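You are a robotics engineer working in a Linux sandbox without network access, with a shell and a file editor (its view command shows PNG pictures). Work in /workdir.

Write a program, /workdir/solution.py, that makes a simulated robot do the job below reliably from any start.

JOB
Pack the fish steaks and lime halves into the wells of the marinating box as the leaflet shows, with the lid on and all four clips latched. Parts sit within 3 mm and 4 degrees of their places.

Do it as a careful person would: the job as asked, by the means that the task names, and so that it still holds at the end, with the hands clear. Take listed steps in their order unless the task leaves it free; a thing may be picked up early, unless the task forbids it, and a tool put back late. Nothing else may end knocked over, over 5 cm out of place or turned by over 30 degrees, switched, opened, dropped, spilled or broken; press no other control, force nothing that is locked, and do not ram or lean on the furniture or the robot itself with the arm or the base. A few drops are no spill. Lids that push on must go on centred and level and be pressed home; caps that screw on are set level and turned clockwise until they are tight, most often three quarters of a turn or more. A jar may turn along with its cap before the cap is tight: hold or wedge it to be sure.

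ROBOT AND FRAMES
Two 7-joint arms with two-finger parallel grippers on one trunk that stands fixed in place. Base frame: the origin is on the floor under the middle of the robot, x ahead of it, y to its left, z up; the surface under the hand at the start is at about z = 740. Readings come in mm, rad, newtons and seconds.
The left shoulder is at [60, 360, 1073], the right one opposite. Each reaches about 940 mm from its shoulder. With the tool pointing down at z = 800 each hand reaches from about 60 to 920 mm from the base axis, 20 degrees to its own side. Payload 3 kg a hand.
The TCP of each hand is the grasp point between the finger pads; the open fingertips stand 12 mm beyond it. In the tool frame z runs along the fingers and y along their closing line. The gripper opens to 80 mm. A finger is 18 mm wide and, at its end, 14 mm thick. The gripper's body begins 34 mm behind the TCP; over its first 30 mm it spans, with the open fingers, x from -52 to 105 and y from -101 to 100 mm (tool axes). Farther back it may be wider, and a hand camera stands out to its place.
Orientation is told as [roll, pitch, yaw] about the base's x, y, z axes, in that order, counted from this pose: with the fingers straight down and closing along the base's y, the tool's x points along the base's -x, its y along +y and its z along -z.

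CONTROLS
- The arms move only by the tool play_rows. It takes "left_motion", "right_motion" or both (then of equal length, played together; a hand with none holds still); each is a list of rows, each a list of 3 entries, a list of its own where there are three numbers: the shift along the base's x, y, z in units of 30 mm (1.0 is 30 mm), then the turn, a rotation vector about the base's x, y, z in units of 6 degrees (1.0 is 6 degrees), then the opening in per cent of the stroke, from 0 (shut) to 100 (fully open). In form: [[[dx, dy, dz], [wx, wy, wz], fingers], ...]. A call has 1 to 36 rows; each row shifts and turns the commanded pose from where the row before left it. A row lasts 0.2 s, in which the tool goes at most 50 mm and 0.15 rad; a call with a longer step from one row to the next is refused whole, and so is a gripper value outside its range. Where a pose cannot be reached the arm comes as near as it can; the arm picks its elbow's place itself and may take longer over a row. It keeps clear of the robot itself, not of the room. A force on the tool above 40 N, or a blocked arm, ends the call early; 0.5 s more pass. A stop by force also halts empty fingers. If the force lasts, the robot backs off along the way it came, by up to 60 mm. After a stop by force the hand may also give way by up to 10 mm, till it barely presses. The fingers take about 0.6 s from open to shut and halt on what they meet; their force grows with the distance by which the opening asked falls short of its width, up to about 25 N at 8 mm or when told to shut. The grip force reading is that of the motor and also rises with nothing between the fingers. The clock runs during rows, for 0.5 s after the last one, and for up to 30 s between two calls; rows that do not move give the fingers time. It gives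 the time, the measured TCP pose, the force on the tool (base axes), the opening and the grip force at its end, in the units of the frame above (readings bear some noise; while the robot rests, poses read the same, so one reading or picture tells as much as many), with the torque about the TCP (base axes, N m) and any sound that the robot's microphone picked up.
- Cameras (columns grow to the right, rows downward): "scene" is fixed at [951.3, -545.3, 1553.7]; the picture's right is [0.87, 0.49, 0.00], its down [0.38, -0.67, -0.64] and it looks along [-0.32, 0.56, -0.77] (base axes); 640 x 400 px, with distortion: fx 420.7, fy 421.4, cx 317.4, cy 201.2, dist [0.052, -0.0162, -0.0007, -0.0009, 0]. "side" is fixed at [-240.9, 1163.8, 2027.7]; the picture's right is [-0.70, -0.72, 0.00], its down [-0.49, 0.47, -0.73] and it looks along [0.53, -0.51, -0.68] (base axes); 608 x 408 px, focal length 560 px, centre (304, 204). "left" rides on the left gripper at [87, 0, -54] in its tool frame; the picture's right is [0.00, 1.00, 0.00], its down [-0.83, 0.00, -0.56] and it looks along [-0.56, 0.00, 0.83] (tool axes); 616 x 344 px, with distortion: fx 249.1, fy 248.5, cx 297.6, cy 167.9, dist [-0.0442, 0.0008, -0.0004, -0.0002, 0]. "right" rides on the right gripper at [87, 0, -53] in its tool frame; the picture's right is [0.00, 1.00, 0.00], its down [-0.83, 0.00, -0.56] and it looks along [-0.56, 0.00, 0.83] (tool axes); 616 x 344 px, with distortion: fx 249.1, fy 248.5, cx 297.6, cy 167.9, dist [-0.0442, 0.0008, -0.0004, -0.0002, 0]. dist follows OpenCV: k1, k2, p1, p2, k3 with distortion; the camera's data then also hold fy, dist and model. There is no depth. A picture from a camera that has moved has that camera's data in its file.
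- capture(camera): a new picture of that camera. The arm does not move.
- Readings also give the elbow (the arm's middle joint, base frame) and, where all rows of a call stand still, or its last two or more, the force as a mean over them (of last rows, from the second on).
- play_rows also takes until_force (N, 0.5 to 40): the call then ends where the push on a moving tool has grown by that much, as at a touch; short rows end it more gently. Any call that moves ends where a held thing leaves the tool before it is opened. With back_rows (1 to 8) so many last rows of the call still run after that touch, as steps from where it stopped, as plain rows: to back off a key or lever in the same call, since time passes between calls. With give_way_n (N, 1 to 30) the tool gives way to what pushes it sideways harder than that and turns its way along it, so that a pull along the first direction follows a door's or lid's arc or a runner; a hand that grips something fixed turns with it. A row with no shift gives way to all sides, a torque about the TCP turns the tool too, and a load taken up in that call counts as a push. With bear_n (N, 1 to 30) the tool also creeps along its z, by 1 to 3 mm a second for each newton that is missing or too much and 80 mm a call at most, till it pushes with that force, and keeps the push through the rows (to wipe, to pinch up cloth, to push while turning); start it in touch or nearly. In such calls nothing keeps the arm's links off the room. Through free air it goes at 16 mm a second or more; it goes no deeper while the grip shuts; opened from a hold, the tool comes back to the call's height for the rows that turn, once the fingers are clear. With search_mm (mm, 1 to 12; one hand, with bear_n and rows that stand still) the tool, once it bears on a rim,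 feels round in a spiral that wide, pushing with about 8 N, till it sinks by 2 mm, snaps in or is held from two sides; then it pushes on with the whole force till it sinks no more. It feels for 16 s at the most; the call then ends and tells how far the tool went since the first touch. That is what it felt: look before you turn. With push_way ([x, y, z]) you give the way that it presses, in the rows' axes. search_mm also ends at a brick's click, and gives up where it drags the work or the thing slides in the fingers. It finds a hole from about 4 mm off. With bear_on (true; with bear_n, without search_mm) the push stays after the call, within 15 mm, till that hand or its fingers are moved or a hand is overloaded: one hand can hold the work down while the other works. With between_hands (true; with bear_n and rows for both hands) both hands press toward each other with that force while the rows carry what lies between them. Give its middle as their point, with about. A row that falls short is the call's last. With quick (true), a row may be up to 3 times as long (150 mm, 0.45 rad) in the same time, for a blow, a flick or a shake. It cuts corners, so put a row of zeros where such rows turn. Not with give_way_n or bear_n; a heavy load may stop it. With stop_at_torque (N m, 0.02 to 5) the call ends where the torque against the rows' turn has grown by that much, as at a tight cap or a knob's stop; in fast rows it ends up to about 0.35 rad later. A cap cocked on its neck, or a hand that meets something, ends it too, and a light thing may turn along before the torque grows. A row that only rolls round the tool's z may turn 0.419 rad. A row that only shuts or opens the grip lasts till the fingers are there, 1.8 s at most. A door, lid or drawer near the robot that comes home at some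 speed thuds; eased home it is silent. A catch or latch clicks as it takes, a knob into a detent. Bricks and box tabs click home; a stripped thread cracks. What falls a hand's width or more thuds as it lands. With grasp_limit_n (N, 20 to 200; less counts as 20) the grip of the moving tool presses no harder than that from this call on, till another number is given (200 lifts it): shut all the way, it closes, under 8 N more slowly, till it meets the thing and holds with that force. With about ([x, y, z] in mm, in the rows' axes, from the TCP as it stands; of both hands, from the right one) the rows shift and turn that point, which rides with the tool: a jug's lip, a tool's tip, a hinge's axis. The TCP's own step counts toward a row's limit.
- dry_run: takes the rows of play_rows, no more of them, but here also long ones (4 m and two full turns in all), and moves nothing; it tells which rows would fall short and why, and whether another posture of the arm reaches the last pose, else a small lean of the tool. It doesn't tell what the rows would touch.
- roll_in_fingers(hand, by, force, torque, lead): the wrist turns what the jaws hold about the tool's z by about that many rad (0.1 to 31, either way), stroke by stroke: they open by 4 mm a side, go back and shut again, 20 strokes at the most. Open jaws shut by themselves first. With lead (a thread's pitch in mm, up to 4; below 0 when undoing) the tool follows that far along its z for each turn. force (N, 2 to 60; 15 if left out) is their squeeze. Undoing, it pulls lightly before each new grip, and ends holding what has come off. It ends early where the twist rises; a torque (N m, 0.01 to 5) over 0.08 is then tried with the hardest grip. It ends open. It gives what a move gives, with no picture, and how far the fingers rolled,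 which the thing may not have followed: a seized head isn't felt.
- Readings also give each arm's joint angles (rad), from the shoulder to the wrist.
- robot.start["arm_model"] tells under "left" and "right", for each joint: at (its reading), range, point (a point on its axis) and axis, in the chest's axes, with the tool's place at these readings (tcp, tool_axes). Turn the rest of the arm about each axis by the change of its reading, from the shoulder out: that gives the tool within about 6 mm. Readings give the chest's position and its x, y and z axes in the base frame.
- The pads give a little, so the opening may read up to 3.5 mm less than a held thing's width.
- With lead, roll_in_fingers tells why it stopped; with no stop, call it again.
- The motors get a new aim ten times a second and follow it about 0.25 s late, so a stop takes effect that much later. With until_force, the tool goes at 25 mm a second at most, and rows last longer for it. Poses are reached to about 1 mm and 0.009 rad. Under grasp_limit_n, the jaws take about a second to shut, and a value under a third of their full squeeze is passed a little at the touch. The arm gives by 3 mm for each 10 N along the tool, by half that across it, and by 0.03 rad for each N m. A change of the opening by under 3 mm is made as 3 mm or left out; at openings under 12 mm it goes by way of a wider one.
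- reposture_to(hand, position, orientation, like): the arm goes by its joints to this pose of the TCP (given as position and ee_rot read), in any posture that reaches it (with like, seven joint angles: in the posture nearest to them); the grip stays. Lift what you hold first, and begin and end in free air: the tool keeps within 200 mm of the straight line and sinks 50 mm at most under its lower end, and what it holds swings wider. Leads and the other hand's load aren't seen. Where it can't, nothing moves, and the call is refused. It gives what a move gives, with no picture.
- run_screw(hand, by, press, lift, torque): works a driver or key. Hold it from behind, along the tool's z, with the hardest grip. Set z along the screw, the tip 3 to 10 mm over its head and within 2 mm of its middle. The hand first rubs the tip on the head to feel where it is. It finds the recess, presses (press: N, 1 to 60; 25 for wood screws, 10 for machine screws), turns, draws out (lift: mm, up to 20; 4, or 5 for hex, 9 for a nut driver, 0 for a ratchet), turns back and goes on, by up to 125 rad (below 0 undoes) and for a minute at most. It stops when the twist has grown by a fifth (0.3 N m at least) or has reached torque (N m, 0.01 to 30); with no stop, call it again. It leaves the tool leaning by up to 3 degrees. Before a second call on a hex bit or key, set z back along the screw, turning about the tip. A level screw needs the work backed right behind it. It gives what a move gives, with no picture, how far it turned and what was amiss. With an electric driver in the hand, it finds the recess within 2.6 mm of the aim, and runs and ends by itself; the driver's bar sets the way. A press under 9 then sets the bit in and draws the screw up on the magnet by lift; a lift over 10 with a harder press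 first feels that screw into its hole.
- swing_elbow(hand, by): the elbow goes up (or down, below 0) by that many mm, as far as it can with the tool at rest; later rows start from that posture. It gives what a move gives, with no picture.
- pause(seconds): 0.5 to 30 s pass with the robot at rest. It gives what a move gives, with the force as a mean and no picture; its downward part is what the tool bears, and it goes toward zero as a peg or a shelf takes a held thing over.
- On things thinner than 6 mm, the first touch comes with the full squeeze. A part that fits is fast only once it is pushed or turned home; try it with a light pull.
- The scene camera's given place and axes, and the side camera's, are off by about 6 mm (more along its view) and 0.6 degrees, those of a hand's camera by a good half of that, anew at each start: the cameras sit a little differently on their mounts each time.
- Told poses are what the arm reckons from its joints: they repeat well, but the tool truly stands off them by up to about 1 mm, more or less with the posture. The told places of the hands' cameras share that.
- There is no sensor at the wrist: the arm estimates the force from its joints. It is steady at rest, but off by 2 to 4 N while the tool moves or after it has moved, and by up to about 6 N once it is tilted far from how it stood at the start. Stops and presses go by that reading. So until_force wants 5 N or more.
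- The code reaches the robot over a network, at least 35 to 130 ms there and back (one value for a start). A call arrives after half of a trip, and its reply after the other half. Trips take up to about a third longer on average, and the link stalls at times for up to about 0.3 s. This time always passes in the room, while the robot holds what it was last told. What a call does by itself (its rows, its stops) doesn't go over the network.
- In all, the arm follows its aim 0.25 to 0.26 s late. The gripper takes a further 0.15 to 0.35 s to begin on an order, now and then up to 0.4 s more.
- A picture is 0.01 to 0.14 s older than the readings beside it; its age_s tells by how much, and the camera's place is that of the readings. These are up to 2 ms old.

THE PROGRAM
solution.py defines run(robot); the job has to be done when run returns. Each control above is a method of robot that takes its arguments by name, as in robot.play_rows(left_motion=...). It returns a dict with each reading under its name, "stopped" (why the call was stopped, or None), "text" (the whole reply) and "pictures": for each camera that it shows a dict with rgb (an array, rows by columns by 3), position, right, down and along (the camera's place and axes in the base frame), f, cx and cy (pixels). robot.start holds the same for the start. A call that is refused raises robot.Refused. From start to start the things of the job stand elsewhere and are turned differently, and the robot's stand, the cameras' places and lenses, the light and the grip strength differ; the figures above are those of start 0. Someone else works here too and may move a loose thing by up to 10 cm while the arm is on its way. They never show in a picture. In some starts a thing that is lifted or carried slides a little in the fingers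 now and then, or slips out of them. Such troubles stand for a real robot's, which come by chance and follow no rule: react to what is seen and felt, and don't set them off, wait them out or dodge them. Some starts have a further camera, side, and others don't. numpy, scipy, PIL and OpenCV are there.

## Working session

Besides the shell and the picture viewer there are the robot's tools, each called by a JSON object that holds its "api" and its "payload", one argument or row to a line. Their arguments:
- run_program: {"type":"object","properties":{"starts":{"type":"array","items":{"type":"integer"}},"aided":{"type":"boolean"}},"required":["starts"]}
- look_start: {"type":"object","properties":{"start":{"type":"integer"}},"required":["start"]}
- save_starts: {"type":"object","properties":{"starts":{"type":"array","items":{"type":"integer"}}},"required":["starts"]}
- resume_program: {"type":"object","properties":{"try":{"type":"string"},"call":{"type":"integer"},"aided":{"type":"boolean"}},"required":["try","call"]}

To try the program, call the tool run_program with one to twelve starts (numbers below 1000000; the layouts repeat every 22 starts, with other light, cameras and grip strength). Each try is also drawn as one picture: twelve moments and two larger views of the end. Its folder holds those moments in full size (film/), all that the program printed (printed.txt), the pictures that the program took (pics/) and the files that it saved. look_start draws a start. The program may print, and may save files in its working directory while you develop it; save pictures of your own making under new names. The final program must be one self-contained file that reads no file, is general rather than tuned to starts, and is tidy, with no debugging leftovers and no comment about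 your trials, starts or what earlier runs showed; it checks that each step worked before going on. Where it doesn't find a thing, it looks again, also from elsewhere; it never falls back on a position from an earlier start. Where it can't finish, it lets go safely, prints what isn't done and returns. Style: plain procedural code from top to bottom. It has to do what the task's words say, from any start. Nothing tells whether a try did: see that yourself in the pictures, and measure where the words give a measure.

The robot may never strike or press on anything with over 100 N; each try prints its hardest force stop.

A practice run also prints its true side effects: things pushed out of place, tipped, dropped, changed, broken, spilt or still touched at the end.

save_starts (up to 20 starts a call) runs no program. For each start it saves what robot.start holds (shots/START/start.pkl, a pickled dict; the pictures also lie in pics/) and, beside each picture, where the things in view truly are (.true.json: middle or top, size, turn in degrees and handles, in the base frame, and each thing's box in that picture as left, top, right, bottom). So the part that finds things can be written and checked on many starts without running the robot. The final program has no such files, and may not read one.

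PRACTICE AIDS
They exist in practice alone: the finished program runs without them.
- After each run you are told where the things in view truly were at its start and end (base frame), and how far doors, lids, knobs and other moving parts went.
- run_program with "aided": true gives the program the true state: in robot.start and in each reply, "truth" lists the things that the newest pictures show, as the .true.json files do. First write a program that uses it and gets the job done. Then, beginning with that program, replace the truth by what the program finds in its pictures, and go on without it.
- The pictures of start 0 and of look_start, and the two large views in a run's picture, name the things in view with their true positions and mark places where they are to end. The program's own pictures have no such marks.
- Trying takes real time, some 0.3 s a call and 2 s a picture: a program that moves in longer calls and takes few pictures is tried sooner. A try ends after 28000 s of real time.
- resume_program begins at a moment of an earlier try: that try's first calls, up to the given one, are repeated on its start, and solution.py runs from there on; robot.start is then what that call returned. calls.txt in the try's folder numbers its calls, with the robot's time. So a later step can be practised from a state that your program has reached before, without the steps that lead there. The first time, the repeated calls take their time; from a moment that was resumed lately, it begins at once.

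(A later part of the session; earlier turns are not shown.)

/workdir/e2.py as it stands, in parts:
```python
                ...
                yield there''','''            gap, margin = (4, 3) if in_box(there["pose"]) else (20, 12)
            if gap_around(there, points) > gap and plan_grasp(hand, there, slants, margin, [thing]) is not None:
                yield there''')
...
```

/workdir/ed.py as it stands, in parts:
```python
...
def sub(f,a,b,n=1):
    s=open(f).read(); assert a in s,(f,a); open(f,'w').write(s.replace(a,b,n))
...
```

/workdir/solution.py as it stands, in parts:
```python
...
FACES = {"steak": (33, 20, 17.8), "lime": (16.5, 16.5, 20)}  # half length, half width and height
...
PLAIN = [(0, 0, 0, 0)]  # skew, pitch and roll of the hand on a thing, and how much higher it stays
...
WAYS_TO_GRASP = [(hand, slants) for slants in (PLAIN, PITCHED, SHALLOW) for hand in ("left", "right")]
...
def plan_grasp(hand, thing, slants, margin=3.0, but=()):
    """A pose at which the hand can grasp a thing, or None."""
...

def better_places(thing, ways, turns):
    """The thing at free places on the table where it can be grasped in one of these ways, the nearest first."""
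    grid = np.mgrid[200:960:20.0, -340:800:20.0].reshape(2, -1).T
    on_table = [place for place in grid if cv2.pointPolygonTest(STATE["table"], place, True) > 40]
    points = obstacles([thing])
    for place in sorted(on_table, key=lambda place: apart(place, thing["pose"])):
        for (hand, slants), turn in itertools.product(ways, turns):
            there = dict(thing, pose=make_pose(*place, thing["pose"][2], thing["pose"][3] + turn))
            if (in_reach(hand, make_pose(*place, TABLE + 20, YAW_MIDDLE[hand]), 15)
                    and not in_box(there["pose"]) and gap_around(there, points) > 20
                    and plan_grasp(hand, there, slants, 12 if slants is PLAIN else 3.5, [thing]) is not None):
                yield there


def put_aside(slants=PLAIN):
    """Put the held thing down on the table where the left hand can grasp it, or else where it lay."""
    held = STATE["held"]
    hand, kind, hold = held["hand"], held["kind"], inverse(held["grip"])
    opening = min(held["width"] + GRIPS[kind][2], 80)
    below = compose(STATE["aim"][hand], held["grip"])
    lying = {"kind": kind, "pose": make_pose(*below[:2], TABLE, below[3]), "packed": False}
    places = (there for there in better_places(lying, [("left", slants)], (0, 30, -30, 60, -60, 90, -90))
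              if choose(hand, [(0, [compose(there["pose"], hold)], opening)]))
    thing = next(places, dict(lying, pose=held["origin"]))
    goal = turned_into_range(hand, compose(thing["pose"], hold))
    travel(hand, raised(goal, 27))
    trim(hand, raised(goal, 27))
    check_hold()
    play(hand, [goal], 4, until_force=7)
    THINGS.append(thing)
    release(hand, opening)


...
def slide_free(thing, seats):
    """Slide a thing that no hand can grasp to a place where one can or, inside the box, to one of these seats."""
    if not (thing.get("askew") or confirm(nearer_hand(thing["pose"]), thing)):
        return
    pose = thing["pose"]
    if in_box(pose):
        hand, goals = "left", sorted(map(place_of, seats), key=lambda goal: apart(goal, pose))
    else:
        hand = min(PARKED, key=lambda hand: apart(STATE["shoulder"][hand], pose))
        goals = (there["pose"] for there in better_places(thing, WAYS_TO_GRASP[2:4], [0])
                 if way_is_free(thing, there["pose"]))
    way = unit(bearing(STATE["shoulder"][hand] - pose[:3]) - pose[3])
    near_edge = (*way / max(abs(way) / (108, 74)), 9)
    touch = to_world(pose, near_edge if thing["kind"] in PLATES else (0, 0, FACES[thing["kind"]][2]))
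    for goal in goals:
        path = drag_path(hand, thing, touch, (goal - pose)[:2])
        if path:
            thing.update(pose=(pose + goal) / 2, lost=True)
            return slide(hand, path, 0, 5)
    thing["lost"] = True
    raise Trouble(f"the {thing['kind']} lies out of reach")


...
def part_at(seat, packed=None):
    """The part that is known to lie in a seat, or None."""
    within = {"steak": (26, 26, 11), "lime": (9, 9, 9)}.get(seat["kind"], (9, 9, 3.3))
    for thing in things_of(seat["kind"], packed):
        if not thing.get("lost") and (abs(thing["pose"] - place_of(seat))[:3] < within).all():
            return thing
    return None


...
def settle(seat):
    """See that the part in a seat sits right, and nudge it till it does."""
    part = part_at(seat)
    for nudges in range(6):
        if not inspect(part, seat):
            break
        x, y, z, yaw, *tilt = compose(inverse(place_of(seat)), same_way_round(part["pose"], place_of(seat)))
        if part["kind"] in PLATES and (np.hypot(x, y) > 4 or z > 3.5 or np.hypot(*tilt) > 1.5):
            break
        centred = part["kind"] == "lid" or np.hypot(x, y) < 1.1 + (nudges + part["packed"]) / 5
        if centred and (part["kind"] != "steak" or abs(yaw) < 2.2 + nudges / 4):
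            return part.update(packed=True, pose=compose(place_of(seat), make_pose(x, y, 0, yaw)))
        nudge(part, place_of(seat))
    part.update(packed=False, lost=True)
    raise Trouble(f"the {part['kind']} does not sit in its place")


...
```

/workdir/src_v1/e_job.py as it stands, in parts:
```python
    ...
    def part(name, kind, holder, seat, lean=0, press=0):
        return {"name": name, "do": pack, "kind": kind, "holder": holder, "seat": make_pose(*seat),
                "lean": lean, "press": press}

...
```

```bash
cd /workdir && cat src/a_geometry.py src/b_vision.py; cat mk.sh; cat inj4.py; cat ends.py; tail -5 ends.txt
```

```text
"""Pack the marinating box in the leaflet's order: four steaks, the deck, two lime halves,
four more steaks, the lid, the four clips.

The left hand does the packing; the right hand fetches steaks that the left cannot reach.
Things are found with the hand cameras, by colour first and then by fitting their edges.

A pose is [x, y, z, yaw, tilt about x, tilt about y] in mm and degrees. A thing's origin is the
middle of its underside and its x runs along its length. A hand's origin is its TCP, with z up
along the fingers, y along the closing line and x pointing away from the camera.
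"""
import contextlib
import itertools

import cv2
import numpy as np
from scipy.ndimage import gaussian_filter1d
from scipy.optimize import minimize
from scipy.spatial.distance import cdist
from scipy.spatial.transform import Rotation

TABLE = 740.0
BOX_FLOOR, DECK_SEAT, DECK_FLOOR, LID_SEAT, RIM = 6.0, 32.0, 36.0, 60.0, 66.0  # heights in the box
RIM_HALF = np.array([126.5, 91.5])
WELLS = [(73.0, 43.0), (73.0, -43.0), (-73.0, 43.0), (-73.0, -43.0)]
LIME_WELLS = [(0.0, 55.0), (0.0, -55.0)]
CLIPS = [(0, 133.0), (180, 133.0), (90, 98.0), (270, 98.0)]  # bearing and distance of each hinge
HINGE_HEIGHT, CLIP_OPEN, CLIP_WIDTH = 33.0, 70.0, 32.0
DECK_KNOB = 30.0  # its height over the deck's underside
PLATES = ("deck", "lid")

RANDOM = np.random.default_rng(0)
STATE = {}  # the robot, its last reply, and each hand's aim, opening and camera calibration
THINGS = []  # one dict for each thing: kind, pose, packed


# ---------------------------------------------------------------- geometry

def make_pose(x, y, z, yaw=0.0, tilt=(0.0, 0.0)):
    return np.array([x, y, z, yaw, *tilt], float)


def unit(degrees):
    return np.array([np.cos(np.radians(degrees)), np.sin(np.radians(degrees))])


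def bearing(vector):
    return np.degrees(np.arctan2(vector[1], vector[0]))


def wrap(degrees, period=360.0):
    return (degrees + period / 2) % period - period / 2


def apart(a, b):
    return np.hypot(a[0] - b[0], a[1] - b[1])


def raised(pose, by):
    return pose + make_pose(0, 0, by)


def same_way_round(pose, other):
    return make_pose(*pose[:3], other[3] + wrap(pose[3] - other[3], 180), pose[4:])


def lean(toward, degrees):
    """The tilt that leans a top toward the given bearing."""
    return degrees * unit(toward + 90)


def slope_of(pose):
    return np.hypot(*pose[4:])


def rotation(vector):
    return cv2.Rodrigues(np.radians(np.array(vector, float)))[0]


def turn_of(matrix):
    return np.degrees(cv2.Rodrigues(np.ascontiguousarray(matrix))[0].ravel())


def frame(pose):
    matrix = np.eye(4)
    matrix[:3, :3] = rotation([pose[4], pose[5], 0]) @ rotation([0, 0, pose[3]])
    matrix[:3, 3] = pose[:3]
    return matrix


def pose_of(matrix, yaw_near=0.0):
    up = matrix[:3, 2]
    tilt = lean(bearing(up), np.degrees(np.arctan2(np.hypot(up[0], up[1]), up[2])))
    yaw = bearing(rotation([*-tilt, 0]) @ matrix[:3, 0])
    return make_pose(*matrix[:3, 3], yaw_near + wrap(yaw - yaw_near), tilt)


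def compose(outer, inner):
    return pose_of(frame(outer) @ frame(inner), outer[3] + inner[3])


def inverse(pose):
    return pose_of(np.linalg.inv(frame(pose)), -pose[3])


def to_world(pose, points):
    return np.asarray(points, float) @ frame(pose)[:3, :3].T + pose[:3]


def to_local(pose, points):
    return (np.asarray(points, float) - pose[:3]) @ frame(pose)[:3, :3]


def at_height(points, z):
    return np.concatenate([points, np.full(points.shape[:-1] + (1,), float(z))], -1)


def oval(a, b, count, middle=(0, 0), power=2.0):
    """Points round an oval, and their outward normals; a power under 2 makes it more pointed."""
    circle = unit((np.arange(count) + 0.5) * 360 / count).T
    points = circle / np.linalg.norm(circle, power, axis=1, keepdims=True) * (a, b) + middle
    normals = circle / (a, b)
    return points, normals / np.linalg.norm(normals, axis=1, keepdims=True)


def rectangle(a, b, corner, spacing):
    """Points along a rectangle's sides, short of its corners, and their outward normals."""
    points, normals = [], []
    for angle, out, half in ((0, a, b), (90, b, a), (180, a, b), (270, b, a)):
        for along in np.linspace(corner - half, half - corner, int(2 * half / spacing)):
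            points.append(out * unit(angle) + along * unit(angle + 90))
            normals.append(unit(angle))
    return np.array(points), np.array(normals)


def clip_point(clip, angle, along, out=0.0, across=0.0):
    """A point on a clip that stands open by angle, in the box's frame."""
    side, distance = clip
    cos, sin = unit(angle)
    flat = (distance + along * sin + out * cos) * unit(side) + across * unit(side + 90)
    return np.array([*flat, HINGE_HEIGHT + along * cos - out * sin])


def things_of(kind, packed=None):
    return [t for t in THINGS if t["kind"] == kind and packed in (None, t["packed"])]


def the(kind):
    return things_of(kind)[0]


def box_parts():
    return [t for t in THINGS if t["packed"] or t["kind"] == "box"]


# ---------------------------------------------------------------- what things look like

PALE, FLESH, BLUE, ZEST = range(4)  # what falls off across an edge


def edge_rows(outline, shade, levels, hole=False):
    """Edge samples: three points, a normal, the side that shows and the shade.

    levels holds (growth, height) pairs of the outline. The camera sees the outermost of them,
    or the innermost where the outline is that of a hole.
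    """
    points, normals = outline
    levels = (levels * 3)[:3]
    choices = [at_height(points + growth * normals, z) for growth, z in levels]
    outward = at_height(-normals if hole else normals, 0)
    return np.hstack(choices + [outward, np.full((len(points), 1), shade)])


def band_rows(outline, shade, width, heights):
    """Both edges of a narrow band along an outline."""
    return np.vstack([edge_rows(outline, shade, [(side * width / 2, z) for z in heights], side < 0)
                      for side in (1, -1)])


EDGES = {
    "box": np.vstack([band_rows(rectangle(*RIM_HALF, 14, 5), PALE, 2.6, [RIM - 0.4])]
                     + [band_rows(oval(44, 31, 44, well), PALE, 2.8, [10.7]) for well in WELLS]),
    "deck": np.vstack([edge_rows(rectangle(123.5, 88.5, 14, 6), PALE, [(0, 3.5), (0, 1)])]
                      + [band_rows(oval(44, 30.5, 44, well), PALE, 3, [9]) for well in WELLS]),
    "lid": np.vstack([band_rows(rectangle(122, 87, 12, 5), BLUE, 3, [0, 6]),
                      edge_rows(oval(14, 14, 32), BLUE, [(0, 31), (0, 10)])]),
    "steak": edge_rows(oval(37.2, 23.3, 64, power=1.87), FLESH, [(0, 15.2), (-1.5, 17.3)]),
    "lime": np.vstack([band_rows(oval(16, 16, 40), PALE, 1.8, [20]),
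                       edge_rows(oval(17.7, 17.7, 40), ZEST, [(0, 19.5)])]),
}
SHAPE_SLACK = {"steak": 3.0, "lime": 1.0}  # pixels by which natural things stray from their outlines


def in_oval(x, y, a, b):
    return (x / a) ** 2 + (y / b) ** 2 < 1


def in_rectangle(x, y, a, b):
    return (abs(x) < a) & (abs(y) < b)


def pattern(kind, x, y):
    """A thing seen from above: (height, colour, where it shows, where it does not)."""
    if kind == "steak":
        return [(18, "flesh", in_oval(x, y, 36, 22), in_oval(x, y, 49, 35) & ~in_oval(x, y, 40, 26))]
    if kind == "lime":
        return [(20, "pulp", in_oval(x, y, 16, 16), in_oval(x, y, 30, 30) & ~in_oval(x, y, 21, 21))]
    if kind == "upturned lime":
        return [(3, "peel", in_oval(x, y, 16, 16), in_oval(x, y, 30, 30) & ~in_oval(x, y, 20, 20))]
    if kind == "deck":
        wells = in_oval(abs(x) - WELLS[0][0], abs(y) - WELLS[0][1], 41, 28)
        plate = in_rectangle(x, y, 123, 88) & ~wells
        return [(6, "marinade", wells, plate), (4, "white", plate, in_rectangle(x, y, 135, 100) & ~plate)]
    if kind == "lid":
        seal = in_rectangle(x, y, 124.5, 89.5) & ~in_rectangle(x, y, 119.5, 84.5)
        knob = in_oval(x, y, 14, 14)
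        return [(3, "blue", seal, in_rectangle(x, y, 135, 100) & ~seal),
                (21, "blue", knob, in_oval(x, y, 40, 40) & ~knob)]
    if kind == "box":
        inside = in_rectangle(x, y, *RIM_HALF)
        around = in_rectangle(x, y, *(RIM_HALF + 15)) & ~inside
        clips = in_rectangle(abs(x) - 158, y, 13, 15) | in_rectangle(x, abs(y) - 123, 15, 13)
        return [(RIM, "warm", inside, around), (45, "blue", clips, in_rectangle(x, y, 185, 150) & ~clips)]
    sheet, before = in_rectangle(x - 20, y, 20, 210), in_rectangle(x + 15, y, 15, 210)
    beside = in_rectangle(x - 20, abs(y) - 238, 20, 22)
    return [(0, "white", sheet, before), (0, "table", before, sheet), (0, "table", beside, sheet)]


PATTERN_RADIUS = {"steak": 50, "lime": 31, "upturned lime": 31, "deck": 170, "lid": 170, "box": 240, "leaflet": 265}


# ---------------------------------------------------------------- pictures

def table_gain(pictures):
    """Channel gains that bring the green table top to a standard colour."""
    pixels = np.vstack([cv2.blur(p["rgb"].astype(np.float32), (7, 7))[::3, ::3].reshape(-1, 3)
                        for p in pictures]) + 0.5
    red, blue = np.log(pixels[:, ::2] / pixels[:, 1:2]).T
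    green = (abs(red + blue + 0.45) < 0.16) & (abs(red - blue) < 0.5) & (pixels[:, 1] > 35)
    return (np.array([0.8, 1.0, 0.82]) / np.median(pixels[green if green.any() else ...], 0)).astype(np.float32)


def develop(view):
    """Add the colour masks and the edge shades to a view."""
    if "shades" in view:
        return view
    rgb = cv2.GaussianBlur(view["rgb"] * STATE["gain"][view["hand"]], (0, 0), 0.8)
    r, g, b = rgb.transpose(2, 0, 1)
    red, blue = np.log((r + 0.02) / (g + 0.02)), np.log((b + 0.02) / (g + 0.02))
    view["masks"] = {
        "flesh": (red > 0.13) & (red < 0.5) & (blue > -0.62) & (g > 0.25),
        "skin": (abs(red + 0.03) < 0.07) & (abs(blue + 0.03) < 0.09) & (g > 0.2) & (g < 1.2),
        "pulp": (red > -0.12) & (red < 0.08) & (blue < -0.36) & (g > 0.45),
        "peel": (red < -0.12) & (blue < -0.5),
        "marinade": red > 0.45,
        "white": (abs(red) < 0.1) & (abs(blue + 0.09) < 0.12) & (g > 0.85),
        "blue": blue - red > 0.25,
        "warm": (red > 0.12) | ((red > -0.06) & (g > 0.9)),
        "table": (abs(red + 0.23) < 0.11) & (abs(blue + 0.2) < 0.1),
    }
    flesh = cv2.morphologyEx(np.clip(np.minimum(r - g, g - 0.5 * r), -0.03, None), cv2.MORPH_OPEN,
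                             cv2.getStructuringElement(cv2.MORPH_ELLIPSE, (5, 5)))
    view["shades"] = np.dstack([b, 3 * flesh, b - r, g - 1.15 * b])
    view["tints"] = np.dstack([np.log(g + 0.02), 2 * red, blue])
    view["open"] = open_area(view)
    return view


def camera_of(view):
    """The camera's true place, and its axes as rows: right, down, along."""
    mount = STATE["mount"][view["hand"]]
    axes = np.array([view["right"], view["down"], view["along"]])
    return view["position"] + mount[:3] @ axes, rotation(mount[3:]) @ axes


def project(view, points):
    """Pixels of points; points far off the camera's axis land outside of the picture."""
    place, axes = camera_of(view)
    seen = (points - place) @ axes.T
    depth = np.maximum(seen[..., 2], 1.0)
    x, y = np.clip(seen[..., 0] / depth, -1.8, 1.8), np.clip(seen[..., 1] / depth, -1.5, 1.5)
    k1, k2, p1, p2, k3 = view.get("dist", np.zeros(5))
    r2 = x * x + y * y
    radial = 1 + r2 * (k1 + r2 * (k2 + r2 * k3))
    u = x * radial + 2 * p1 * x * y + p2 * (r2 + 2 * x * x)
    v = y * radial + p1 * (r2 + 2 * y * y) + 2 * p2 * x * y
    return np.stack([u * view["f"] + view["cx"], v * view.get("fy", view["f"]) + view["cy"]], -1)


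def sample(image, pixels):
    return cv2.remap(image.astype(np.float32, copy=False), pixels.astype(np.float32), None, cv2.INTER_LINEAR)


def open_area(view):
    """The part of a picture that is clear of its border and of the fingers."""
    area = np.zeros(view["rgb"].shape[:2], np.float32)
    area[4:-4, 4:-4] = 1
    for side in (1, -1):
        corners = [(x, side * (view["opening"] / 2 + y), z) for x in (-11, 11)
                   for y, z in ((1, -10), (16, -10), (1, 9), (14, 34), (32, 34))]
        pixels = project(view, to_world(view["hand_pose"], corners))
        cv2.fillConvexPoly(area, cv2.convexHull(pixels.astype(np.int32)), 0)
    return area


def visible(view, points):
    """Whether points are in the picture, and not hidden by the fingers, the box's walls or the leaflet."""
    shown = sample(develop(view)["open"], project(view, points)) > 0.99
    for box in things_of("box"):
        local, eye = to_local(box["pose"], points), to_local(box["pose"], camera_of(view)[0])
        up = np.clip((RIM - 2 - local[..., 2:]) / np.maximum(eye[2] - local[..., 2:], 1), 0, 1)
        inside = [(abs((local + share * up * (eye - local))[..., :2]) < RIM_HALF).all(-1)
                  for share in (0, 0.5, 1)]
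        shown &= (inside[0] == inside[1]) & (inside[0] == inside[2])
    for leaflet in things_of("leaflet"):
        local, eye = to_local(leaflet["pose"], points), to_local(leaflet["pose"], camera_of(view)[0])
        behind = np.maximum(local @ (1, 0, -0.5), 0)
        crossing = local[..., 1] + (eye[1] - local[..., 1]) * behind / (behind + abs(eye @ (1, 0, -0.5)))
        shown &= (behind == 0) | (abs(crossing) > 210)
    return shown


def colour_map(views, colour, points):
    """For each point: 1 where the views show that colour, -1 where they show another, else 0."""
    votes, count = 0.0, 0.0
    for view in views:
        shown = visible(view, points)
        votes = votes + shown * (2 * sample(develop(view)["masks"][colour], project(view, points)) - 1)
        count = count + shown
    return (votes / np.maximum(count, 1)).astype(np.float32)


def spot(kind, views, around, radius, count=1):
    """Rough poses, standing at the height of around, where the views match a kind's pattern.

    Gives (score, pose) pairs, the best first; a score of 1 is a perfect match in full view.
    """
    size = PATTERN_RADIUS[kind]
    cell = 3.0 if radius + size > 320 else 2.0
    half, reach = int(size / cell), int(radius / cell)
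    grid = np.moveaxis(np.mgrid[-half - reach:half + reach + 1, -half - reach:half + reach + 1], 0, -1) * cell
    patch = grid[reach:reach + 2 * half + 1, reach:reach + 2 * half + 1]
    maps = [colour_map(views, colour, at_height(grid + around[:2], around[2] + height))
            for height, colour, _, _ in pattern(kind, *np.zeros((2, 1)))]
    best, best_yaw = np.full((2, 2 * reach + 1, 2 * reach + 1), -1.0)
    yaws = {"lime": [0], "steak": range(0, 180, 10), "leaflet": range(-30, 31, 2)}.get(kind, range(0, 180, 2))
    for yaw in yaws:
        score = 0.0
        for seen, (_, _, yes, no) in zip(maps, pattern(kind, patch @ unit(yaw), patch @ unit(yaw + 90))):
            weights = (yes / yes.sum() - no / no.sum()) / (2 * len(maps))
            score = score + cv2.matchTemplate(seen, weights.astype(np.float32), cv2.TM_CCORR)
        best_yaw[score > best] = yaw
        best = np.maximum(best, score)
    places = grid[half:-half, half:-half] + around[:2]
    found = []
    for _ in range(count):
        peak = np.unravel_index(best.argmax(), best.shape)
        found.append((best[peak], make_pose(*places[peak], around[2], best_yaw[peak])))
        best[np.linalg.norm(places - places[peak], axis=-1) < 0.88 * size] = -1
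    return found


def surface(kind):
    """A thing's sides: (colour, points that show it and points beside them that do not, normals)."""
    size = PATTERN_RADIUS[kind]
    scatter = RANDOM.uniform(-size, size, (40000, 2))
    sides = [(colour, at_height(np.array([scatter[yes][:50], scatter[no][:50]]), height), [(0, 0, 1)] * 50)
             for height, colour, yes, no in pattern(kind, *scatter.T)]
    if kind == "steak":
        outline, normals = oval(37, 23.5, 28)
        sides += [("flesh", sides[0][1] * (1, 1, 0), [(0, 0, -1)] * 50)]
        sides += [("skin", np.array([at_height(outline, z) for z in heights]), at_height(normals, 0))
                  for heights in ((5, -4), (13, 22))]
    return sides


def likeness(sides, views, poses):
    """How well the views match a thing with these sides at each of many poses, 1 at best."""
    turns = (Rotation.from_rotvec(at_height(poses[:, 4:], 0), degrees=True)
             * Rotation.from_euler("z", poses[:, 3:4], degrees=True)).inv().as_matrix()
    votes, area = 0.0, 1.0
    for view, (colour, points, normals) in itertools.product(views, sides):
        yes, no = [colour_map([view], colour, half @ turns + poses[:, None, :3]) for half in points]
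        sight = camera_of(view)[0] - poses[:, None, :3]
        facing = np.maximum((normals @ turns * sight).sum(-1) / np.linalg.norm(sight, axis=-1), 0)
        votes = votes + (facing * (yes - no) * abs(yes * no)).sum(1)
        area = area + (facing * (1 + abs(yes * no))).sum(1)
    return votes / area


def spot_fallen(kind, views, around, radius):
    """The score and the pose, at any height and tilt, at which the views best match a kind of thing."""
    sides, steepest = surface(kind), {"steak": 105, "lime": 60, "upturned lime": 10}.get(kind, 34)
    spread = make_pose(radius, radius, 40, 90, (steepest, steepest))
    poses = make_pose(*around[:2], TABLE + 38) + RANDOM.uniform(-spread, spread, (12000, 6))
    reach = np.repeat([1, 130 / PATTERN_RADIUS[kind]], 3)
    for keep in (200, 150, 100, 75, 50, 30, 20, 10, 5, 2, 1, 1):
        lowest = poses[:, 2] - 0.45 * PATTERN_RADIUS[kind] * np.sin(np.radians(slope_of(poses.T)))
        poses = poses[(slope_of(poses.T) < steepest) & (lowest > TABLE - 7)]
        scores = likeness(sides, views, poses) - (kind == "lime") * slope_of(poses.T) / 700
        best = poses[np.argsort(-scores)[:keep]]
        poses = np.vstack([best, best.repeat(1200 // keep, 0) + RANDOM.normal(0, keep ** 0.35, (1200, 6)) * reach])
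    return scores.max(), best[0]


# ---------------------------------------------------------------- fitting edges

def edge_profiles(view, thing, span):
    """How the shade falls off across each visible edge sample, span pixels to either side.

    Gives the samples in the thing's frame, their pixels, their normals in the picture, the
    steps along those normals and the fall at each step.
    """
    rows, pose = EDGES[thing["kind"]], thing["pose"]
    choices, outward, shade = rows[:, :9].reshape(-1, 3, 3), rows[:, 9:12], rows[:, 12].astype(int)
    pixels = project(view, to_world(pose, choices))
    along = project(view, to_world(pose, choices[:, 0] + 0.1 * np.cross([0, 0, 1], outward))) - pixels[:, 0]
    normals = along[:, ::-1] * (-1, 1) / np.maximum(np.linalg.norm(along, axis=1, keepdims=True), 1e-9)
    each = np.arange(len(rows))
    outermost = each, np.einsum("nkj,nj->nk", pixels, normals).argmax(1)
    points, pixels = choices[outermost], pixels[outermost]
    steps = np.arange(-span - 1.5, span + 1.6, 0.5)
    lines = [pixels[:, None] + normals[:, None] * steps[:, None] + aside * normals[:, None, ::-1] * (1, -1)
             for aside in (-1.5, 0, 1.5)]
    shades = np.mean([sample(develop(view)["shades"], line)[each, :, shade] for line in lines], 0)
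    fall = (shades[:, :-4] - shades[:, 4:]) * (sample(view["open"], lines[1][:, 2:-2]) > 0)
    keep = visible(view, to_world(pose, points)[None])[0]
    return points[keep], pixels[keep], normals[keep], steps[2:-2], fall[keep]


def snap_to_edges(thing, views, freedom):
    """Give a thing the nearby pose at which its edges are the most distinct, searching from coarse to fine."""
    units = np.diag(np.repeat([1, 65 / abs(EDGES[thing["kind"]][:, 0]).max()], 3))[freedom > 0]
    slopes, profiles = [], []
    for view in views:
        points, pixels, normals, steps, fall = edge_profiles(view, thing, 36)
        slopes.append([((project(view, to_world(thing["pose"] + step, points)) - pixels) * normals).sum(1)
                       for step in units])
        profiles.append(np.tanh(np.maximum(fall, 0) / 0.2))
    slopes, profiles = np.hstack(slopes), np.vstack(profiles)
    shifts = RANDOM.uniform(-7.5, 7.5, (8000, len(units)))
    for keep in (300, 200, 120, 70, 40, 20, 10, 3, 1):
        blurred = gaussian_filter1d(profiles, keep ** 0.35)
        columns = np.clip(2 * (shifts @ slopes - steps[0]) + 0.5, 0, len(steps) - 1).astype(int)
        best = shifts[np.argsort(-blurred[np.arange(len(blurred)), columns].sum(1))[:keep]]
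        shifts = np.resize(best, (2000, len(units)))
        shifts[keep:] += RANDOM.normal(0, 0.15 * keep ** 0.35, shifts[keep:].shape)
    thing["pose"] = thing["pose"] + best[0] @ units


def match_edges(view, thing, span):
    """For each visible edge sample: its point, its normal, the pixel found and whether it is distinct."""
    points, pixels, normals, steps, fall = edge_profiles(view, thing, span)
    before, here, after, steps = fall[:, :-2], fall[:, 1:-1], fall[:, 2:], steps[1:-1]
    merit = np.sqrt(np.maximum(here, 0)) * (here >= before) * (here > after) * (1 - 0.5 * (steps / span) ** 2)
    peak = np.arange(len(points)), merit.argmax(1)
    bend = np.minimum(before[peak] - 2 * here[peak] + after[peak], -1e-6)
    offset = steps[peak[1]] + np.clip(0.25 * (before[peak] - after[peak]) / bend, -0.5, 0.5)
    return points, normals, pixels + normals * offset[:, None], (here[peak] > 0.04) & (merit[peak] > 0)


def fit(things, views, freedom, spans=(5, 4, 3, 2.5, 2.5), mount_freedom=0.0):
    """Move the things, and the camera on its mount, till their edges lie on those in the views.

    freedom tells how far each number of a pose may be expected to move. Gives for each thing
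    the share of its visible edge that matches, and the share of its edge that is visible.
    """
    unknowns = [thing["pose"] for thing in things] + [STATE["mount"][views[0]["hand"]]]
    scale = np.concatenate([freedom] * len(things) + [mount_freedom * np.array([4, 4, 4, 0.4, 0.4, 0.4])])
    moved = np.zeros(len(scale))
    pairs = list(itertools.product(things, views))
    slack = SHAPE_SLACK.get(things[0]["kind"], 0)
    for span in np.add(spans, slack):
        matches = [match_edges(view, thing, span) for thing, view in pairs]
        distinct = np.concatenate([match[3] for match in matches])
        misfit = edge_misfit(pairs, matches)
        slopes = np.zeros((len(misfit), len(scale)))
        for k in np.flatnonzero(scale):
            unknowns[k // 6][k % 6] += 0.01
            slopes[:, k] = (edge_misfit(pairs, matches) - misfit) / 0.01 * scale[k]
            unknowns[k // 6][k % 6] -= 0.01
        step = np.zeros(len(scale))
        for width in slack + span / np.array([2, 3, 4, 4]):
            weights = 0.5 * distinct / (1 + ((misfit + slopes @ step) / width) ** 2) ** 2
            step = -np.linalg.solve(slopes.T * weights @ slopes + np.eye(len(scale)),
                                    slopes.T * weights @ misfit + moved)
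        moved += step
        for unknown, change in zip(unknowns, (step * scale).reshape(-1, 6)):
            unknown += change
    good = distinct & (abs(edge_misfit(pairs, matches)) < 1.2 + slack / 3)
    owner = np.concatenate([np.full(len(match[0]), k // len(views)) for k, match in enumerate(matches)])
    counts = np.bincount(owner, minlength=len(things))
    return [(good[owner == k].sum() / max(counts[k], 1), counts[k] / len(EDGES[thing["kind"]]))
            for k, thing in enumerate(things)]


def edge_misfit(pairs, matches):
    return np.concatenate([((project(view, to_world(thing["pose"], points)) - found) * normals).sum(1)
                           for (thing, view), (points, normals, found, _) in zip(pairs, matches)])


# ---------------------------------------------------------------- knowing a piece of food again

FACES = {"steak": (33, 20, 17.8), "lime": (16.5, 16.5, 20)}  # half length, half width and height


def marks_of(view, kind, pose):
    """The fine pattern on the top of a piece of food, and where it shows without glare."""
    a, b, top = FACES[kind]
    grid = np.moveaxis(np.mgrid[-a:a:0.8, -b:b:0.8], 0, -1)
    pixels = project(view, to_world(pose, at_height(grid, top)))
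    tints = sample(develop(view)["tints"], pixels)
    face = in_oval(grid[..., 0], grid[..., 1], a, b)
    glare = np.clip((tints[..., 0] - np.median(tints[face, 0]) - 0.3) / 0.2, 0, 1)
    shown = (face * sample(view["open"], pixels) * (1 - cv2.dilate(glare, np.ones((5, 5)))))[..., None]
    blurred = cv2.GaussianBlur(np.dstack([tints * shown, shown]), (0, 0), 5)
    return np.tanh((tints - blurred[..., :3] / (blurred[..., 3:] + 1e-3)) / 0.06), shown


def match_marks(thing, marks, view, freedom):
    """Move a piece of food till its known marks lie on those in the view. Tells whether they do."""
    free = np.eye(6)[freedom > 0]

    def mismatch(change):
        seen, shown = marks_of(view, thing["kind"], thing["pose"] + change @ free)
        weights = shown * marks[1]
        power = np.sqrt((weights * seen ** 2).sum() * (weights * marks[0] ** 2).sum())
        return 0.002 * ((change / (free @ freedom)) ** 2).sum() - (weights * seen * marks[0]).sum() / (power + 20)

    shifts = itertools.product(*[range(-6, 7, 2) if k < 3 else [0] for k in np.flatnonzero(freedom)])
    starts = sorted(np.array(list(shifts)), key=mismatch)[:4]
    simplex = np.vstack([np.zeros(len(free)), np.eye(len(free))])
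    best = min((minimize(mismatch, start, method="Nelder-Mead",
                         options={"initial_simplex": start + simplex, "xatol": 0.05, "fatol": 0.001})
                for start in starts), key=lambda result: result.fun)
    if best.fun < -0.45:
        thing["pose"] = thing["pose"] + best.x @ free
    return best.fun < -0.45


#!/bin/sh
cd /workdir
if [ "$1" = final ]; then cat src/*.py > solution.py; else cat src/*.py dev.py $1 > solution.py; fi
python3 -c "import ast;ast.parse(open('/workdir/solution.py').read())" && wc -l solution.py

RNG = np.random.default_rng(int(time.time()))
DONE = set()
_hover_over = hover_over
def hover_over(seat, height):
    key = tuple(seat["pose"][:3])
    if seat["kind"] == "steak" and key not in DONE:
        DONE.add(key)
        goal = setting_pose(seat, plan_setting(seat)); goal = raised(goal, cruise_height() - goal[2])
        d = RNG.choice([RNG.uniform(-16, -2), RNG.uniform(2, 22), RNG.uniform(2, 22)])
        travel("left", next(p for p in np.linspace(STATE["aim"]["left"], goal, 200) if (abs(to_local(the("box")["pose"], p[:3])[:2]) - RIM_HALF).max() < d))
        op = STATE["opening"]["left"]; fingers("left", reading("left", "opening") + 6); fingers("left", op)
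        raise Trouble(f"INJECTED at {to_local(the('box')['pose'], hand_pose('left')[:3])[:2].astype(int)}")
    return _hover_over(seat, height)
_steps = leaflet_steps
def leaflet_steps():
    return [s for s in _steps() if "lower" in s[0]]

_loose = loose
def loose(kind):
    assert DEV["n"] < 560
    return _loose(kind)
import numpy as np,sys
np.set_printoptions(precision=1,suppress=True,linewidth=200)
def R(a): a=np.radians(a); return np.array([[np.cos(a),-np.sin(a)],[np.sin(a),np.cos(a)]])
w=lambda a:(a+90)%180-90
for l in open('ends.txt'):
    h,d,li,st,lm=l.split('|'); n,*b=map(float,h.split()); b=np.array(b); d=np.array(d.split(),float); li=np.array(li.split(),float)
    if len(sys.argv)>1 and n<int(sys.argv[1]): continue
    st=np.array([s.split() for s in st.split(',')],float); lm=np.array([s.split() for s in lm.split(',')],float)
    st=st[np.argsort(st[:,2])]
    def off(P,ref,W): 
        q=(P-ref[:2])@R(ref[2]); return np.linalg.norm(abs(q)-W,axis=1)
    print(int(n),'deck/lid',np.linalg.norm([d[:2]-b[:2],li[:2]-b[:2]],axis=1),'steaks',off(st[:,:2],b,(73,43)),'limes',off(lm,b,(0,55)),'| on deck max %.1f'%max(*off(st[4:,:2],d,(73,43)),*off(lm,d,(0,55))),'yaw',abs(w(np.r_[st[:,3],d[2],li[2]]-b[2])).max())
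G={'low':[],'up':[],'lime':[]}; C=[]
for l in open('ends.txt'):
    h,d,li,st,lm=l.split('|'); n,*b=map(float,h.split()); b=np.array(b); d=np.array(d.split(),float)
    if len(sys.argv)>1 and n<int(sys.argv[1]): continue
    st=np.array([s.split() for s in st.split(',')],float); lm=np.array([s.split() for s in lm.split(',')],float)
    st=st[np.argsort(st[:,2])]; row=[]
    for k,P,W in (('low',st[:4,:2],(73,43)),('up',st[4:,:2],(73,43)),('lime',lm,(0,55))):
        q=(P-b[:2])@R(b[2]); s=np.sign(q); 
        if k=='lime': s[:,0]=s[:,1]
        e=q-s*W; G[k]+=list(e*s); row+=list(e.mean(0)@R(b[2]).T)+[np.degrees(np.mean(np.cross(s*W,e)/np.dot(W,W)))]
    C.append(row+list(d[:2]-b[:2]))
np.set_printoptions(precision=2)
for k,v in G.items(): print(k,'outward',np.mean(v,0),'sd',np.std(v,0))
print('common shift (world xy, turn): low, up, lime, deck'); print(np.array(C)); print(np.mean(C,0),np.std(C,0))
73 742 239 -145 | 742 239 -145 | 742 239 35 | 776 316 785 -145, 828 246 755 35, 658 231 755 -145, 706 162 755 34, 777 317 755 33, 658 232 785 34, 706 162 785 -145, 826 247 785 35 | 711 284, 773 194
74 720 138 -107 | 720 138 73 | 721 139 -107 | 702 220 755 -108, 657 80 755 73, 783 195 755 -108, 740 55 755 73, 700 220 785 -109, 782 195 785 72, 739 57 785 73, 658 81 785 73 | 668 153, 772 123
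75 707 187 -169 | 706 188 -169 | 707 187 -169 | 626 216 785 11, 787 159 755 11, 770 243 785 11, 772 244 755 10, 642 133 755 11, 626 215 755 -169, 641 133 785 -171, 786 160 785 -170 | 695 242, 716 134
76 695 226 -106 | 694 225 -107 | 694 226 -106 | 756 283 755 -106, 714 142 755 73, 755 284 785 -107, 633 167 755 -106, 632 169 785 -106, 714 144 785 -106, 675 308 785 -106, 674 308 755 74 | 642 242, 746 211
77 646 192 -22 | 646 191 -22 | 646 191 158 | 594 259 755 157, 729 204 785 159, 562 180 755 -24, 698 125 755 -23, 697 124 785 157, 731 204 755 -22, 562 180 785 -21, 594 258 785 158 | 625 142, 666 242
```

```bash
cd /workdir && cat dev.py | head -90; cat st.sh; ls -d */049_55* 2>/dev/null; ls
```

```text
# ================= dev wrapper
import pickle, traceback, sys, time
np.set_printoptions(precision=1, suppress=True, linewidth=200)
LOG = []; DEV = {"n": 0, "truth": [], "lines": []}
def dlog(*a):
    DEV["lines"].append(f"[{DEV['n']}] " + " ".join(str(x) for x in a))
_print = print
def print(*a):
    dlog("PRINT", *a)
    same, DEV["last"] = DEV.get("last") == a[0], a[0]
    if not same and (not a[0].startswith("Done") or "clips" in a[0]): _print(f"[{DEV['n']}]", *[str(x).replace("the left hand was stopped on its way: ", "").replace("the right hand was stopped on its way: ", "")[:105] for x in a])
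class Spy:
    def __init__(s, r): s.r = r; s.start = r.start; s.Refused = r.Refused
    def __getattr__(s, name):
        def f(**kw):
            DEV["n"] += 1
            out = getattr(s.r, name)(**kw)
            T = out.get("truth") or []
            DEV["truth"] = T["things"] if isinstance(T, dict) else T
            if "left_joint angles" in out: DEV.setdefault("q", []).append([DEV["n"], *[x for h in PARKED for k in ("position", "joint angles", "elbow") for x in out[f"{h}_{k}"]]])
            if name == "reposture_to": dlog("REPOSTURE", kw["hand"], np.array(out[kw["hand"] + "_joint angles"]), out["t"], out["stopped"])
            if name == "play_rows":
                h = "left" if "left_motion" in kw else "right"
                heard = [l for l in out["text"].split("\n") if l.startswith("heard")] + ["SHORT" + l[56:130] for l in out["text"].split("\n") if "out of reach" in l]
                extra = ""
                if STATE.get("held"):
                    t = true_pose(dict(STATE["held"], pose=np.array(out[h + "_position"])))
                    if t is not None:
                        old = STATE["reply"]; STATE["reply"] = out; hp = hand_pose(h); STATE["reply"] = old
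                        extra = f"inhand {to_local(hp, t[:3])} yaw {wrap(t[3]-hp[3],180):.0f} tilt {t[4]}"
                dlog("  ", sys._getframe(2).f_code.co_name, sys._getframe(3).f_code.co_name, h[0], len(kw[h + "_motion"]), out[h + "_position"], np.degrees(out[h + "_ee_rot"]), "F", out[h + "_ft_force"], "op", out[h + "_opening"], out[h + "_finger_force"], "t", out["t"], (out["stopped"] or "")[:90], *heard, extra)
            return out
        return f
NAMES = {"steak": "steak", "lime": "lime half", "deck": "deck", "lid": "box lid", "box": "marinating box", "leaflet": "leaflet", "dish": "dish"}
HALF = {"steak": 9, "lime": 10, "deck": 15, "lid": 16, "box": 33, "leaflet": 133, "dish": 4}
def true_pose(thing):
    L = [t for t in DEV["truth"] if NAMES[thing["kind"]] in t["name"] and "centre" in t]
    if not L: return None
    t = min(L, key=lambda t: np.linalg.norm(np.array(t["centre"]) - thing["pose"][:3]))
    if apart(t["centre"], thing["pose"]) > 130: return None
    return np.array([*t["centre"], t.get("yaw", 0), t.get("tilt", 0)], float)
def err(thing):
    t = true_pose(thing)
    if t is None: return ""
    return f"ERR {to_world(thing['pose'], [0, 0, HALF[thing['kind']]]) - t[:3]} {wrap(thing['pose'][3] - t[3], 180) * (thing['kind'] != 'lime'):.1f} tilt {t[4]}"
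_look = look
def look(hand):
    v = _look(hand); v["n"] = DEV["n"]
    LOG.append(dict(view={k: x for k, x in v.items() if k != "rgb"}, truth=DEV["truth"], things=pickle.loads(pickle.dumps(THINGS)), held=pickle.loads(pickle.dumps(STATE["held"])), state=pickle.loads(pickle.dumps({k: STATE[k] for k in ("clips", "opening", "face") if k in STATE})),
                    stack=[f.name for f in traceback.extract_stack()[-5:-1]]))
    return v
_fit = fit
def fit(things, views, *a, **k):
    out = _fit(things, views, *a, **k)
    for t, o in zip(things, out):
        dlog("fit", sys._getframe(2).f_code.co_name, t["kind"], t["pose"], f"{o[0]:.2f} {o[1]:.2f}", err(t))
    if len(views) > 2: dlog("mount", {h: m.round(2).tolist() for h, m in STATE["mount"].items()})
    return out
_spot = spot
def spot(kind, *a, **k):
    out = _spot(kind, *a, **k)
    dlog("spot", kind, *[f"{s:.2f}@{p[[0,1,3]].astype(int).tolist()}" for s, p in out if s > 0.3])
    return out
_inspect = inspect
def inspect(part, seat):
    ok = _inspect(part, seat)
    t, b = true_pose(part), true_pose(the("box"))
    off = compose(inverse(place_of(seat)), part["pose"]); off[3] = wrap(off[3], 180)
    name = f"{seat['kind']}{seat['pose'][:3].astype(int).tolist()}".replace(" ", "").replace("[", "(").replace("]", ")")
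    if t is not None and b is not None:
        hp = make_pose(b[0], b[1], b[2] - HALF["box"], the("box")["pose"][3])
        dlog("RESULT", name, "est", off, "true", to_local(hp, t[:3]) - seat["pose"][:3] - [0, 0, HALF[part["kind"]]], wrap(t[3] - b[3], 180), "tilt", t[4], ok)
    else:
        dlog("RESULT", name, "est", off, ok)
    return ok
_spot_fallen = spot_fallen
def spot_fallen(kind, *a):
    s, p = _spot_fallen(kind, *a); dlog("FALLEN", kind, f"{s:.2f}", p, err(dict(kind=kind.split()[-1], pose=p))); return s, p
_clip_angle = clip_angle
def clip_angle(clip):
    a = _clip_angle(clip); p = to_world(the("box")["pose"], clip_point(clip, 0, 0))
    L = [t for t in DEV["truth"] if "clip" in t["name"] and apart(t["centre"], p) < 50]
    dlog("CLIP", clip[0], a, "true", L and {k: v for k, v in L[0].items() if "turn" in k or "angle" in k or "joint" in k or "deg" in k})
    return a
_match_marks = match_marks
def match_marks(thing, *a):
    before = thing["pose"].copy(); ok = _match_marks(thing, *a)
    dlog("marks", sys._getframe(1).f_code.co_name, ok, (thing["pose"] - before)[:4], err(thing))
#!/bin/sh
grep -h "PRINT\|FALLEN\|slide \(topple\|slide_free\)\|pick fetch\|RESULT" runs/$1/log.txt | awk -F'[][]' -v a=$2 -v b=$3 '$2>=a && $2<=b' | grep -v "slide.*stopped in" | sed -E 's/ +/ /g; s/\.[0-9]([], ])/\1/g; s/Trouble with the//; s/ op .*//; s/,//g' | cut -c1-110
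acc.py
acc2.pkl
acc2.py
acc3.py
bench.py
chk.py
col.py
dev.py
dr2.py
drops.py
e1.py
e10.py
e11.py
e12.py
e13.py
e14.py
e15.py
e16.py
e17.py
e18.py
e2.py
e3.py
e4.py
e5.py
e6.py
e7.py
e8.py
e9.py
ed.py
ends.py
ends.txt
ev.py
ex1.py
ex2.py
ex3.py
ex4.py
ex5.py
ex6.py
exlib.py
extra.py
fall.py
inj.py
inj2.py
inj3.py
inj4.py
lay.py
lf.py
lg.sh
mk.sh
mkres.py
mont.py
off.py
p1.py
pics
pq.py
res.py
rp.py
runs
shots
sm.py
solution.py
solution_v045.py
sq.py
src
src_bak28
src_bak36
src_bak38
src_bak42
src_bak49
src_v1
st.py
st.sh
start0
t.png
t1.py
t10.py
t11.py
t12.py
t13.py
t14.py
t15.py
t16.py
t17.py
t18.py
t19.py
t2.py
t20.py
t21.py
t22.py
t23.py
t24.py
t25.py
t3.py
t4.py
t5.py
t6.py
t7.py
t8.py
t9.py
tmp
tr.py
vis.py
wl.py
wl2.py
wl3.py
wl4.py
wl5.py
x1.py
x2.py
x3.py
```

```bash
cd /workdir && ls runs | tail -8; ./st.sh 049_55 0 600 | tail -50; grep "put_aside\|pick fetch" runs/049_55/log.txt | grep -v trim | tail -8 | cut -c1-190
```

```text
048_start53
048_start54
048_start57
048_start58
049_start53
049_start54
049_start55
049_start58grep: runs/049_55/log.txt: No such file or directory
grep: runs/049_55/log.txt: No such file or directory
```

```bash
cd /workdir && ./st.sh 049_start55 0 600 | tail -44; grep "put_aside\|pick fetch" runs/049_start55/log.txt | grep -v trim | tail -6 | cut -c1-190
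```

```text
[220] pick fetch l 7 [559 -22 772] [ -0 17 -65] F [-0 0 1]
[228] PRINT  lower steaks: no steak could be picked up
[242] FALLEN steak 0.83 [559 -18 746 -64 17 2. ] ERR [ 1 -2. -5] 1 tilt 165.0
[246] pick fetch l 7 [559 -22 771] [ 2. 16 -66] F [-1 0 0]
[266] FALLEN steak 0.84 [557 -17 747 -66 18 7] ERR [-0 -1 -4] -1 tilt 165.0
[268] pick fetch l 8 [559 -22 771] [ -0 16 -65. ] F [-1 0 0]
[271] PRINT  lower steaks: the left hand was stopped on its way: stopped in row 5 (left hand): the held thing 
[283] FALLEN steak 0.80 [561 -18 746 -60 13 13] ERR [ 0 -2 -4] 4 tilt 165.0
[286] pick fetch l 7 [565 -20 771] [ -5 15 -63] F [-0 1 1]
[307] FALLEN steak 0.83 [559 -17 748 116 14 5] ERR [ 0 0 -2] 1 tilt 166.0
[311] pick fetch l 7 [561 -22 771] [ 0. 15 -65] F [-2 3 -0]
[330] FALLEN steak 0.82 [560 -18 747 -65 18 6] ERR [ 0 -1 -2] 0 tilt 166.0
[333] pick fetch l 7 [561 -23 771] [ -0 14 -66. ] F [-0 1 -0]
[353] FALLEN steak 0.83 [558 -17 750. 115 17 2] ERR [-1. -0 -0] 1 tilt 166.0
[357] pick fetch l 7 [560 -23 771] [ 0 14 -65] F [-0 2 2]
[368] PRINT  lower steaks: no steak could be picked up
[380] FALLEN steak 0.85 [559 -21 747 -58 11 6] ERR [-0 -3 -3. ] 7 tilt 167.0
[383] pick fetch l 7 [561 -21 770] [ -0 14 -65] F [-0 1 2]
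[403] FALLEN steak 0.86 [559 -18. 747 110. 17 3] ERR [-0 -0 -3] -4 tilt 167.0
[405] pick fetch l 8 [560 -22 770] [ 0 14 -65] F [-0 2 0]
[418] pick fetch l 7 [559 -21 763] [ -0 0 -66] F [-1 0 1]
[432] RESULT steak(73-436) est [ 0 -0 0. 0 0. 0. ] true [ 0 -0 0. ] 1 tilt 180 True
[440] RESULT steak(73-436) est [ 0 -0 -0. 0 0. 0. ] true [ 0 0 -0. ] 1 tilt 180 True
[446] pick fetch l 7 [599 -181 761] [ 0. 0. -94] F [-0 2 -0]
[452] PRINT  lower steaks: INJECTED at [-78 94]
[464] FALLEN steak 0.87 [656 36 736 -8 0 4] ERR [-2 1 -3] -1 tilt 180.0
[474] pick fetch r 8 [376 -254 761] [ 0. 0. 79] F [-0 -0 -0]
[491] pick fetch l 7 [401 -179 761] [ 0. 0 -96] F [-1 1 0]
[507] RESULT steak(-73436) est [0 0 0. 0 0. 0. ] true [0 1 0. ] 0 tilt 0 True
[518] pick fetch r 8 [766 -123 759] [-0 0. 63] F [-0 0 0]
[536] pick fetch l 8 [680 -98 761] [ 0 0. -121] F [-0 0 2]
[542] PRINT  lower steaks: INJECTED at [-102 81]
[554] FALLEN steak 0.55 [711 88 800 108 -88 9] ERR [0 0 1] -59 tilt 90.0
[558] slide topple l 17 [722 141 841] [ -0 0 -100] F [-0 -1 -0]
[567] FALLEN steak 0.39 [723 145 772 29 -32 30] ERR [ 2 2 11] 4 tilt 155.0
[567] FALLEN steak 0.38 [732 167 800 -57. 13 17] ERR [10 18 40] -82 tilt 155.0
[567] FALLEN steak 0.39 [720 146 750 11 -20 11] ERR [-2 3. -9] -13 tilt 155.0
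[567] FALLEN steak 0.38 [736. 156. 768 -0 -1 3. ] ERR [11 9 9] -25 tilt 155.0
[567] FALLEN steak 0.49 [518 47 745 -72 26 13] ERR [-0 -0 4] -23 tilt 180.0
[567] FALLEN steak 0.38 [735 157 768 -7 1 -4] ERR [ 9 10 9] -32 tilt 155.0
[567] FALLEN steak 0.38 [740 169 788 97 13 4] ERR [16 20 29] 72 tilt 155.0
[567] FALLEN steak 0.38 [722 148 754 16 -20 17] ERR [-0 4 -5] -8 tilt 155.0
[591] pick fetch r 7 [676 -299 759] [ -0 -0 -25] F [-0 0 -0]
[600] PRINT Traceback (most recent call last):
[491]    pick fetch l 7 [401.4, -179.5, 761.7] [  0.    0.1 -96.9] F [-1.4, 1.1, 0.8] op 59.7 0.1 t 992.5  
[518]    pick fetch r 8 [766.8, -123.3, 759.9] [-0.1  0.  63.4] F [-0.6, 0.1, 0.5] op 59.7 0.0 t 1042.9  
[525]    put_aside fetch r 8 [680.4, -99.7, 765.0] [ 0.2 -0.1 63.4] F [-0.5, -0.1, 0.1] op 45.2 8.6 t 1054.4 stopped in row 8 (right hand): the force on the tool changed by as much as was as
[536]    pick fetch l 8 [680.4, -98.9, 761.7] [   0.2    0.  -121.1] F [-0.2, 0.3, 2.2] op 59.7 0.0 t 1077.2  
[591]    pick fetch r 7 [676.5, -299.1, 759.3] [ -0.2  -0.1 -25.4] F [-0.6, 0.9, -0.4] op 60.0 0.0 t 1221.8  
[598]    put_aside fetch r 8 [599.6, -179.3, 761.4] [ -0.1   0.2 -25.4] F [-0.7, 0.2, -1.6] op 45.6 8.9 t 1233.7 stopped in row 8 (right hand): the force on the tool changed by as much as wa
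```

```bash
cd /workdir && cat ed.py && python3 - <<'EOF'
exec(open('ed.py').read())
sub(J,'def better_places(thing, ways, turns):','def better_places(thing, ways, turns, margin):')
sub(J,'plan_grasp(hand, there, slants, 12 if slants is PLAIN else 3.5, [thing])','plan_grasp(hand, there, slants, margin, [thing])')
sub(J,'''    places = (there for there in better_places(lying, [("left", slants)], (0, 30, -30, 60, -60, 90, -90))
              if choose''','''    places = (there for margin in ((12, 5) if slants is PLAIN else (3.5,))
              for there in better_places(lying, [("left", slants)], (0, 30, -30, 60, -60, 90, -90), margin)
              if choose''')
sub(J,'better_places(thing, WAYS_TO_GRASP[2:4], [0])','better_places(thing, WAYS_TO_GRASP[2:4], [0], 3.5)')
sub(J,'thing.update(pose=(pose + goal) / 2, lost=True)','thing.update(pose=(pose + goal) / 2, lost=True, stuck=False)')
sub(J,'''    """The part that is known to lie in a seat, or None."""''','''    """The part that is known to lie in a seat and is not stuck on its edge, or None."""''')
sub(J,'''        if not thing.get("lost") and (abs''','''        if not (thing.get("lost") or thing.get("stuck")) and (abs''')
sub(J,'''    part.update(packed=False, lost=True)
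''','''    part.update(packed=False, lost=True, stuck=part["kind"] in FACES and nudges == 5)
''')
EOF
python3 chk.py; ./mk.sh final; awk 'length>120' solution.py | wc -l
```

```text
import re
A,B,C,D,J=['/workdir/src/'+x for x in('a_geometry.py','b_vision.py','c_motion.py','d_seeing.py','e_job.py')]
def sub(f,a,b,n=1):
    s=open(f).read(); assert a in s,(f,a); open(f,'w').write(s.replace(a,b,n))
def setdef(f,name,text):
    """replace a top-level def (text may be empty)"""
    s=open(f).read(); m=re.search(r'^def %s\(.*?\n(?=\n\n\S|\n*\Z)'%name,s,re.S|re.M); assert m,name
    if text: s=s[:m.start()]+text.strip('\n')+'\n'+s[m.end():]
    else: s=s[:m.start()]+s[m.end()+2:]
    open(f,'w').write(s)
unused set()
unused local fit {'unknown'}
1554 solution.py
0
```

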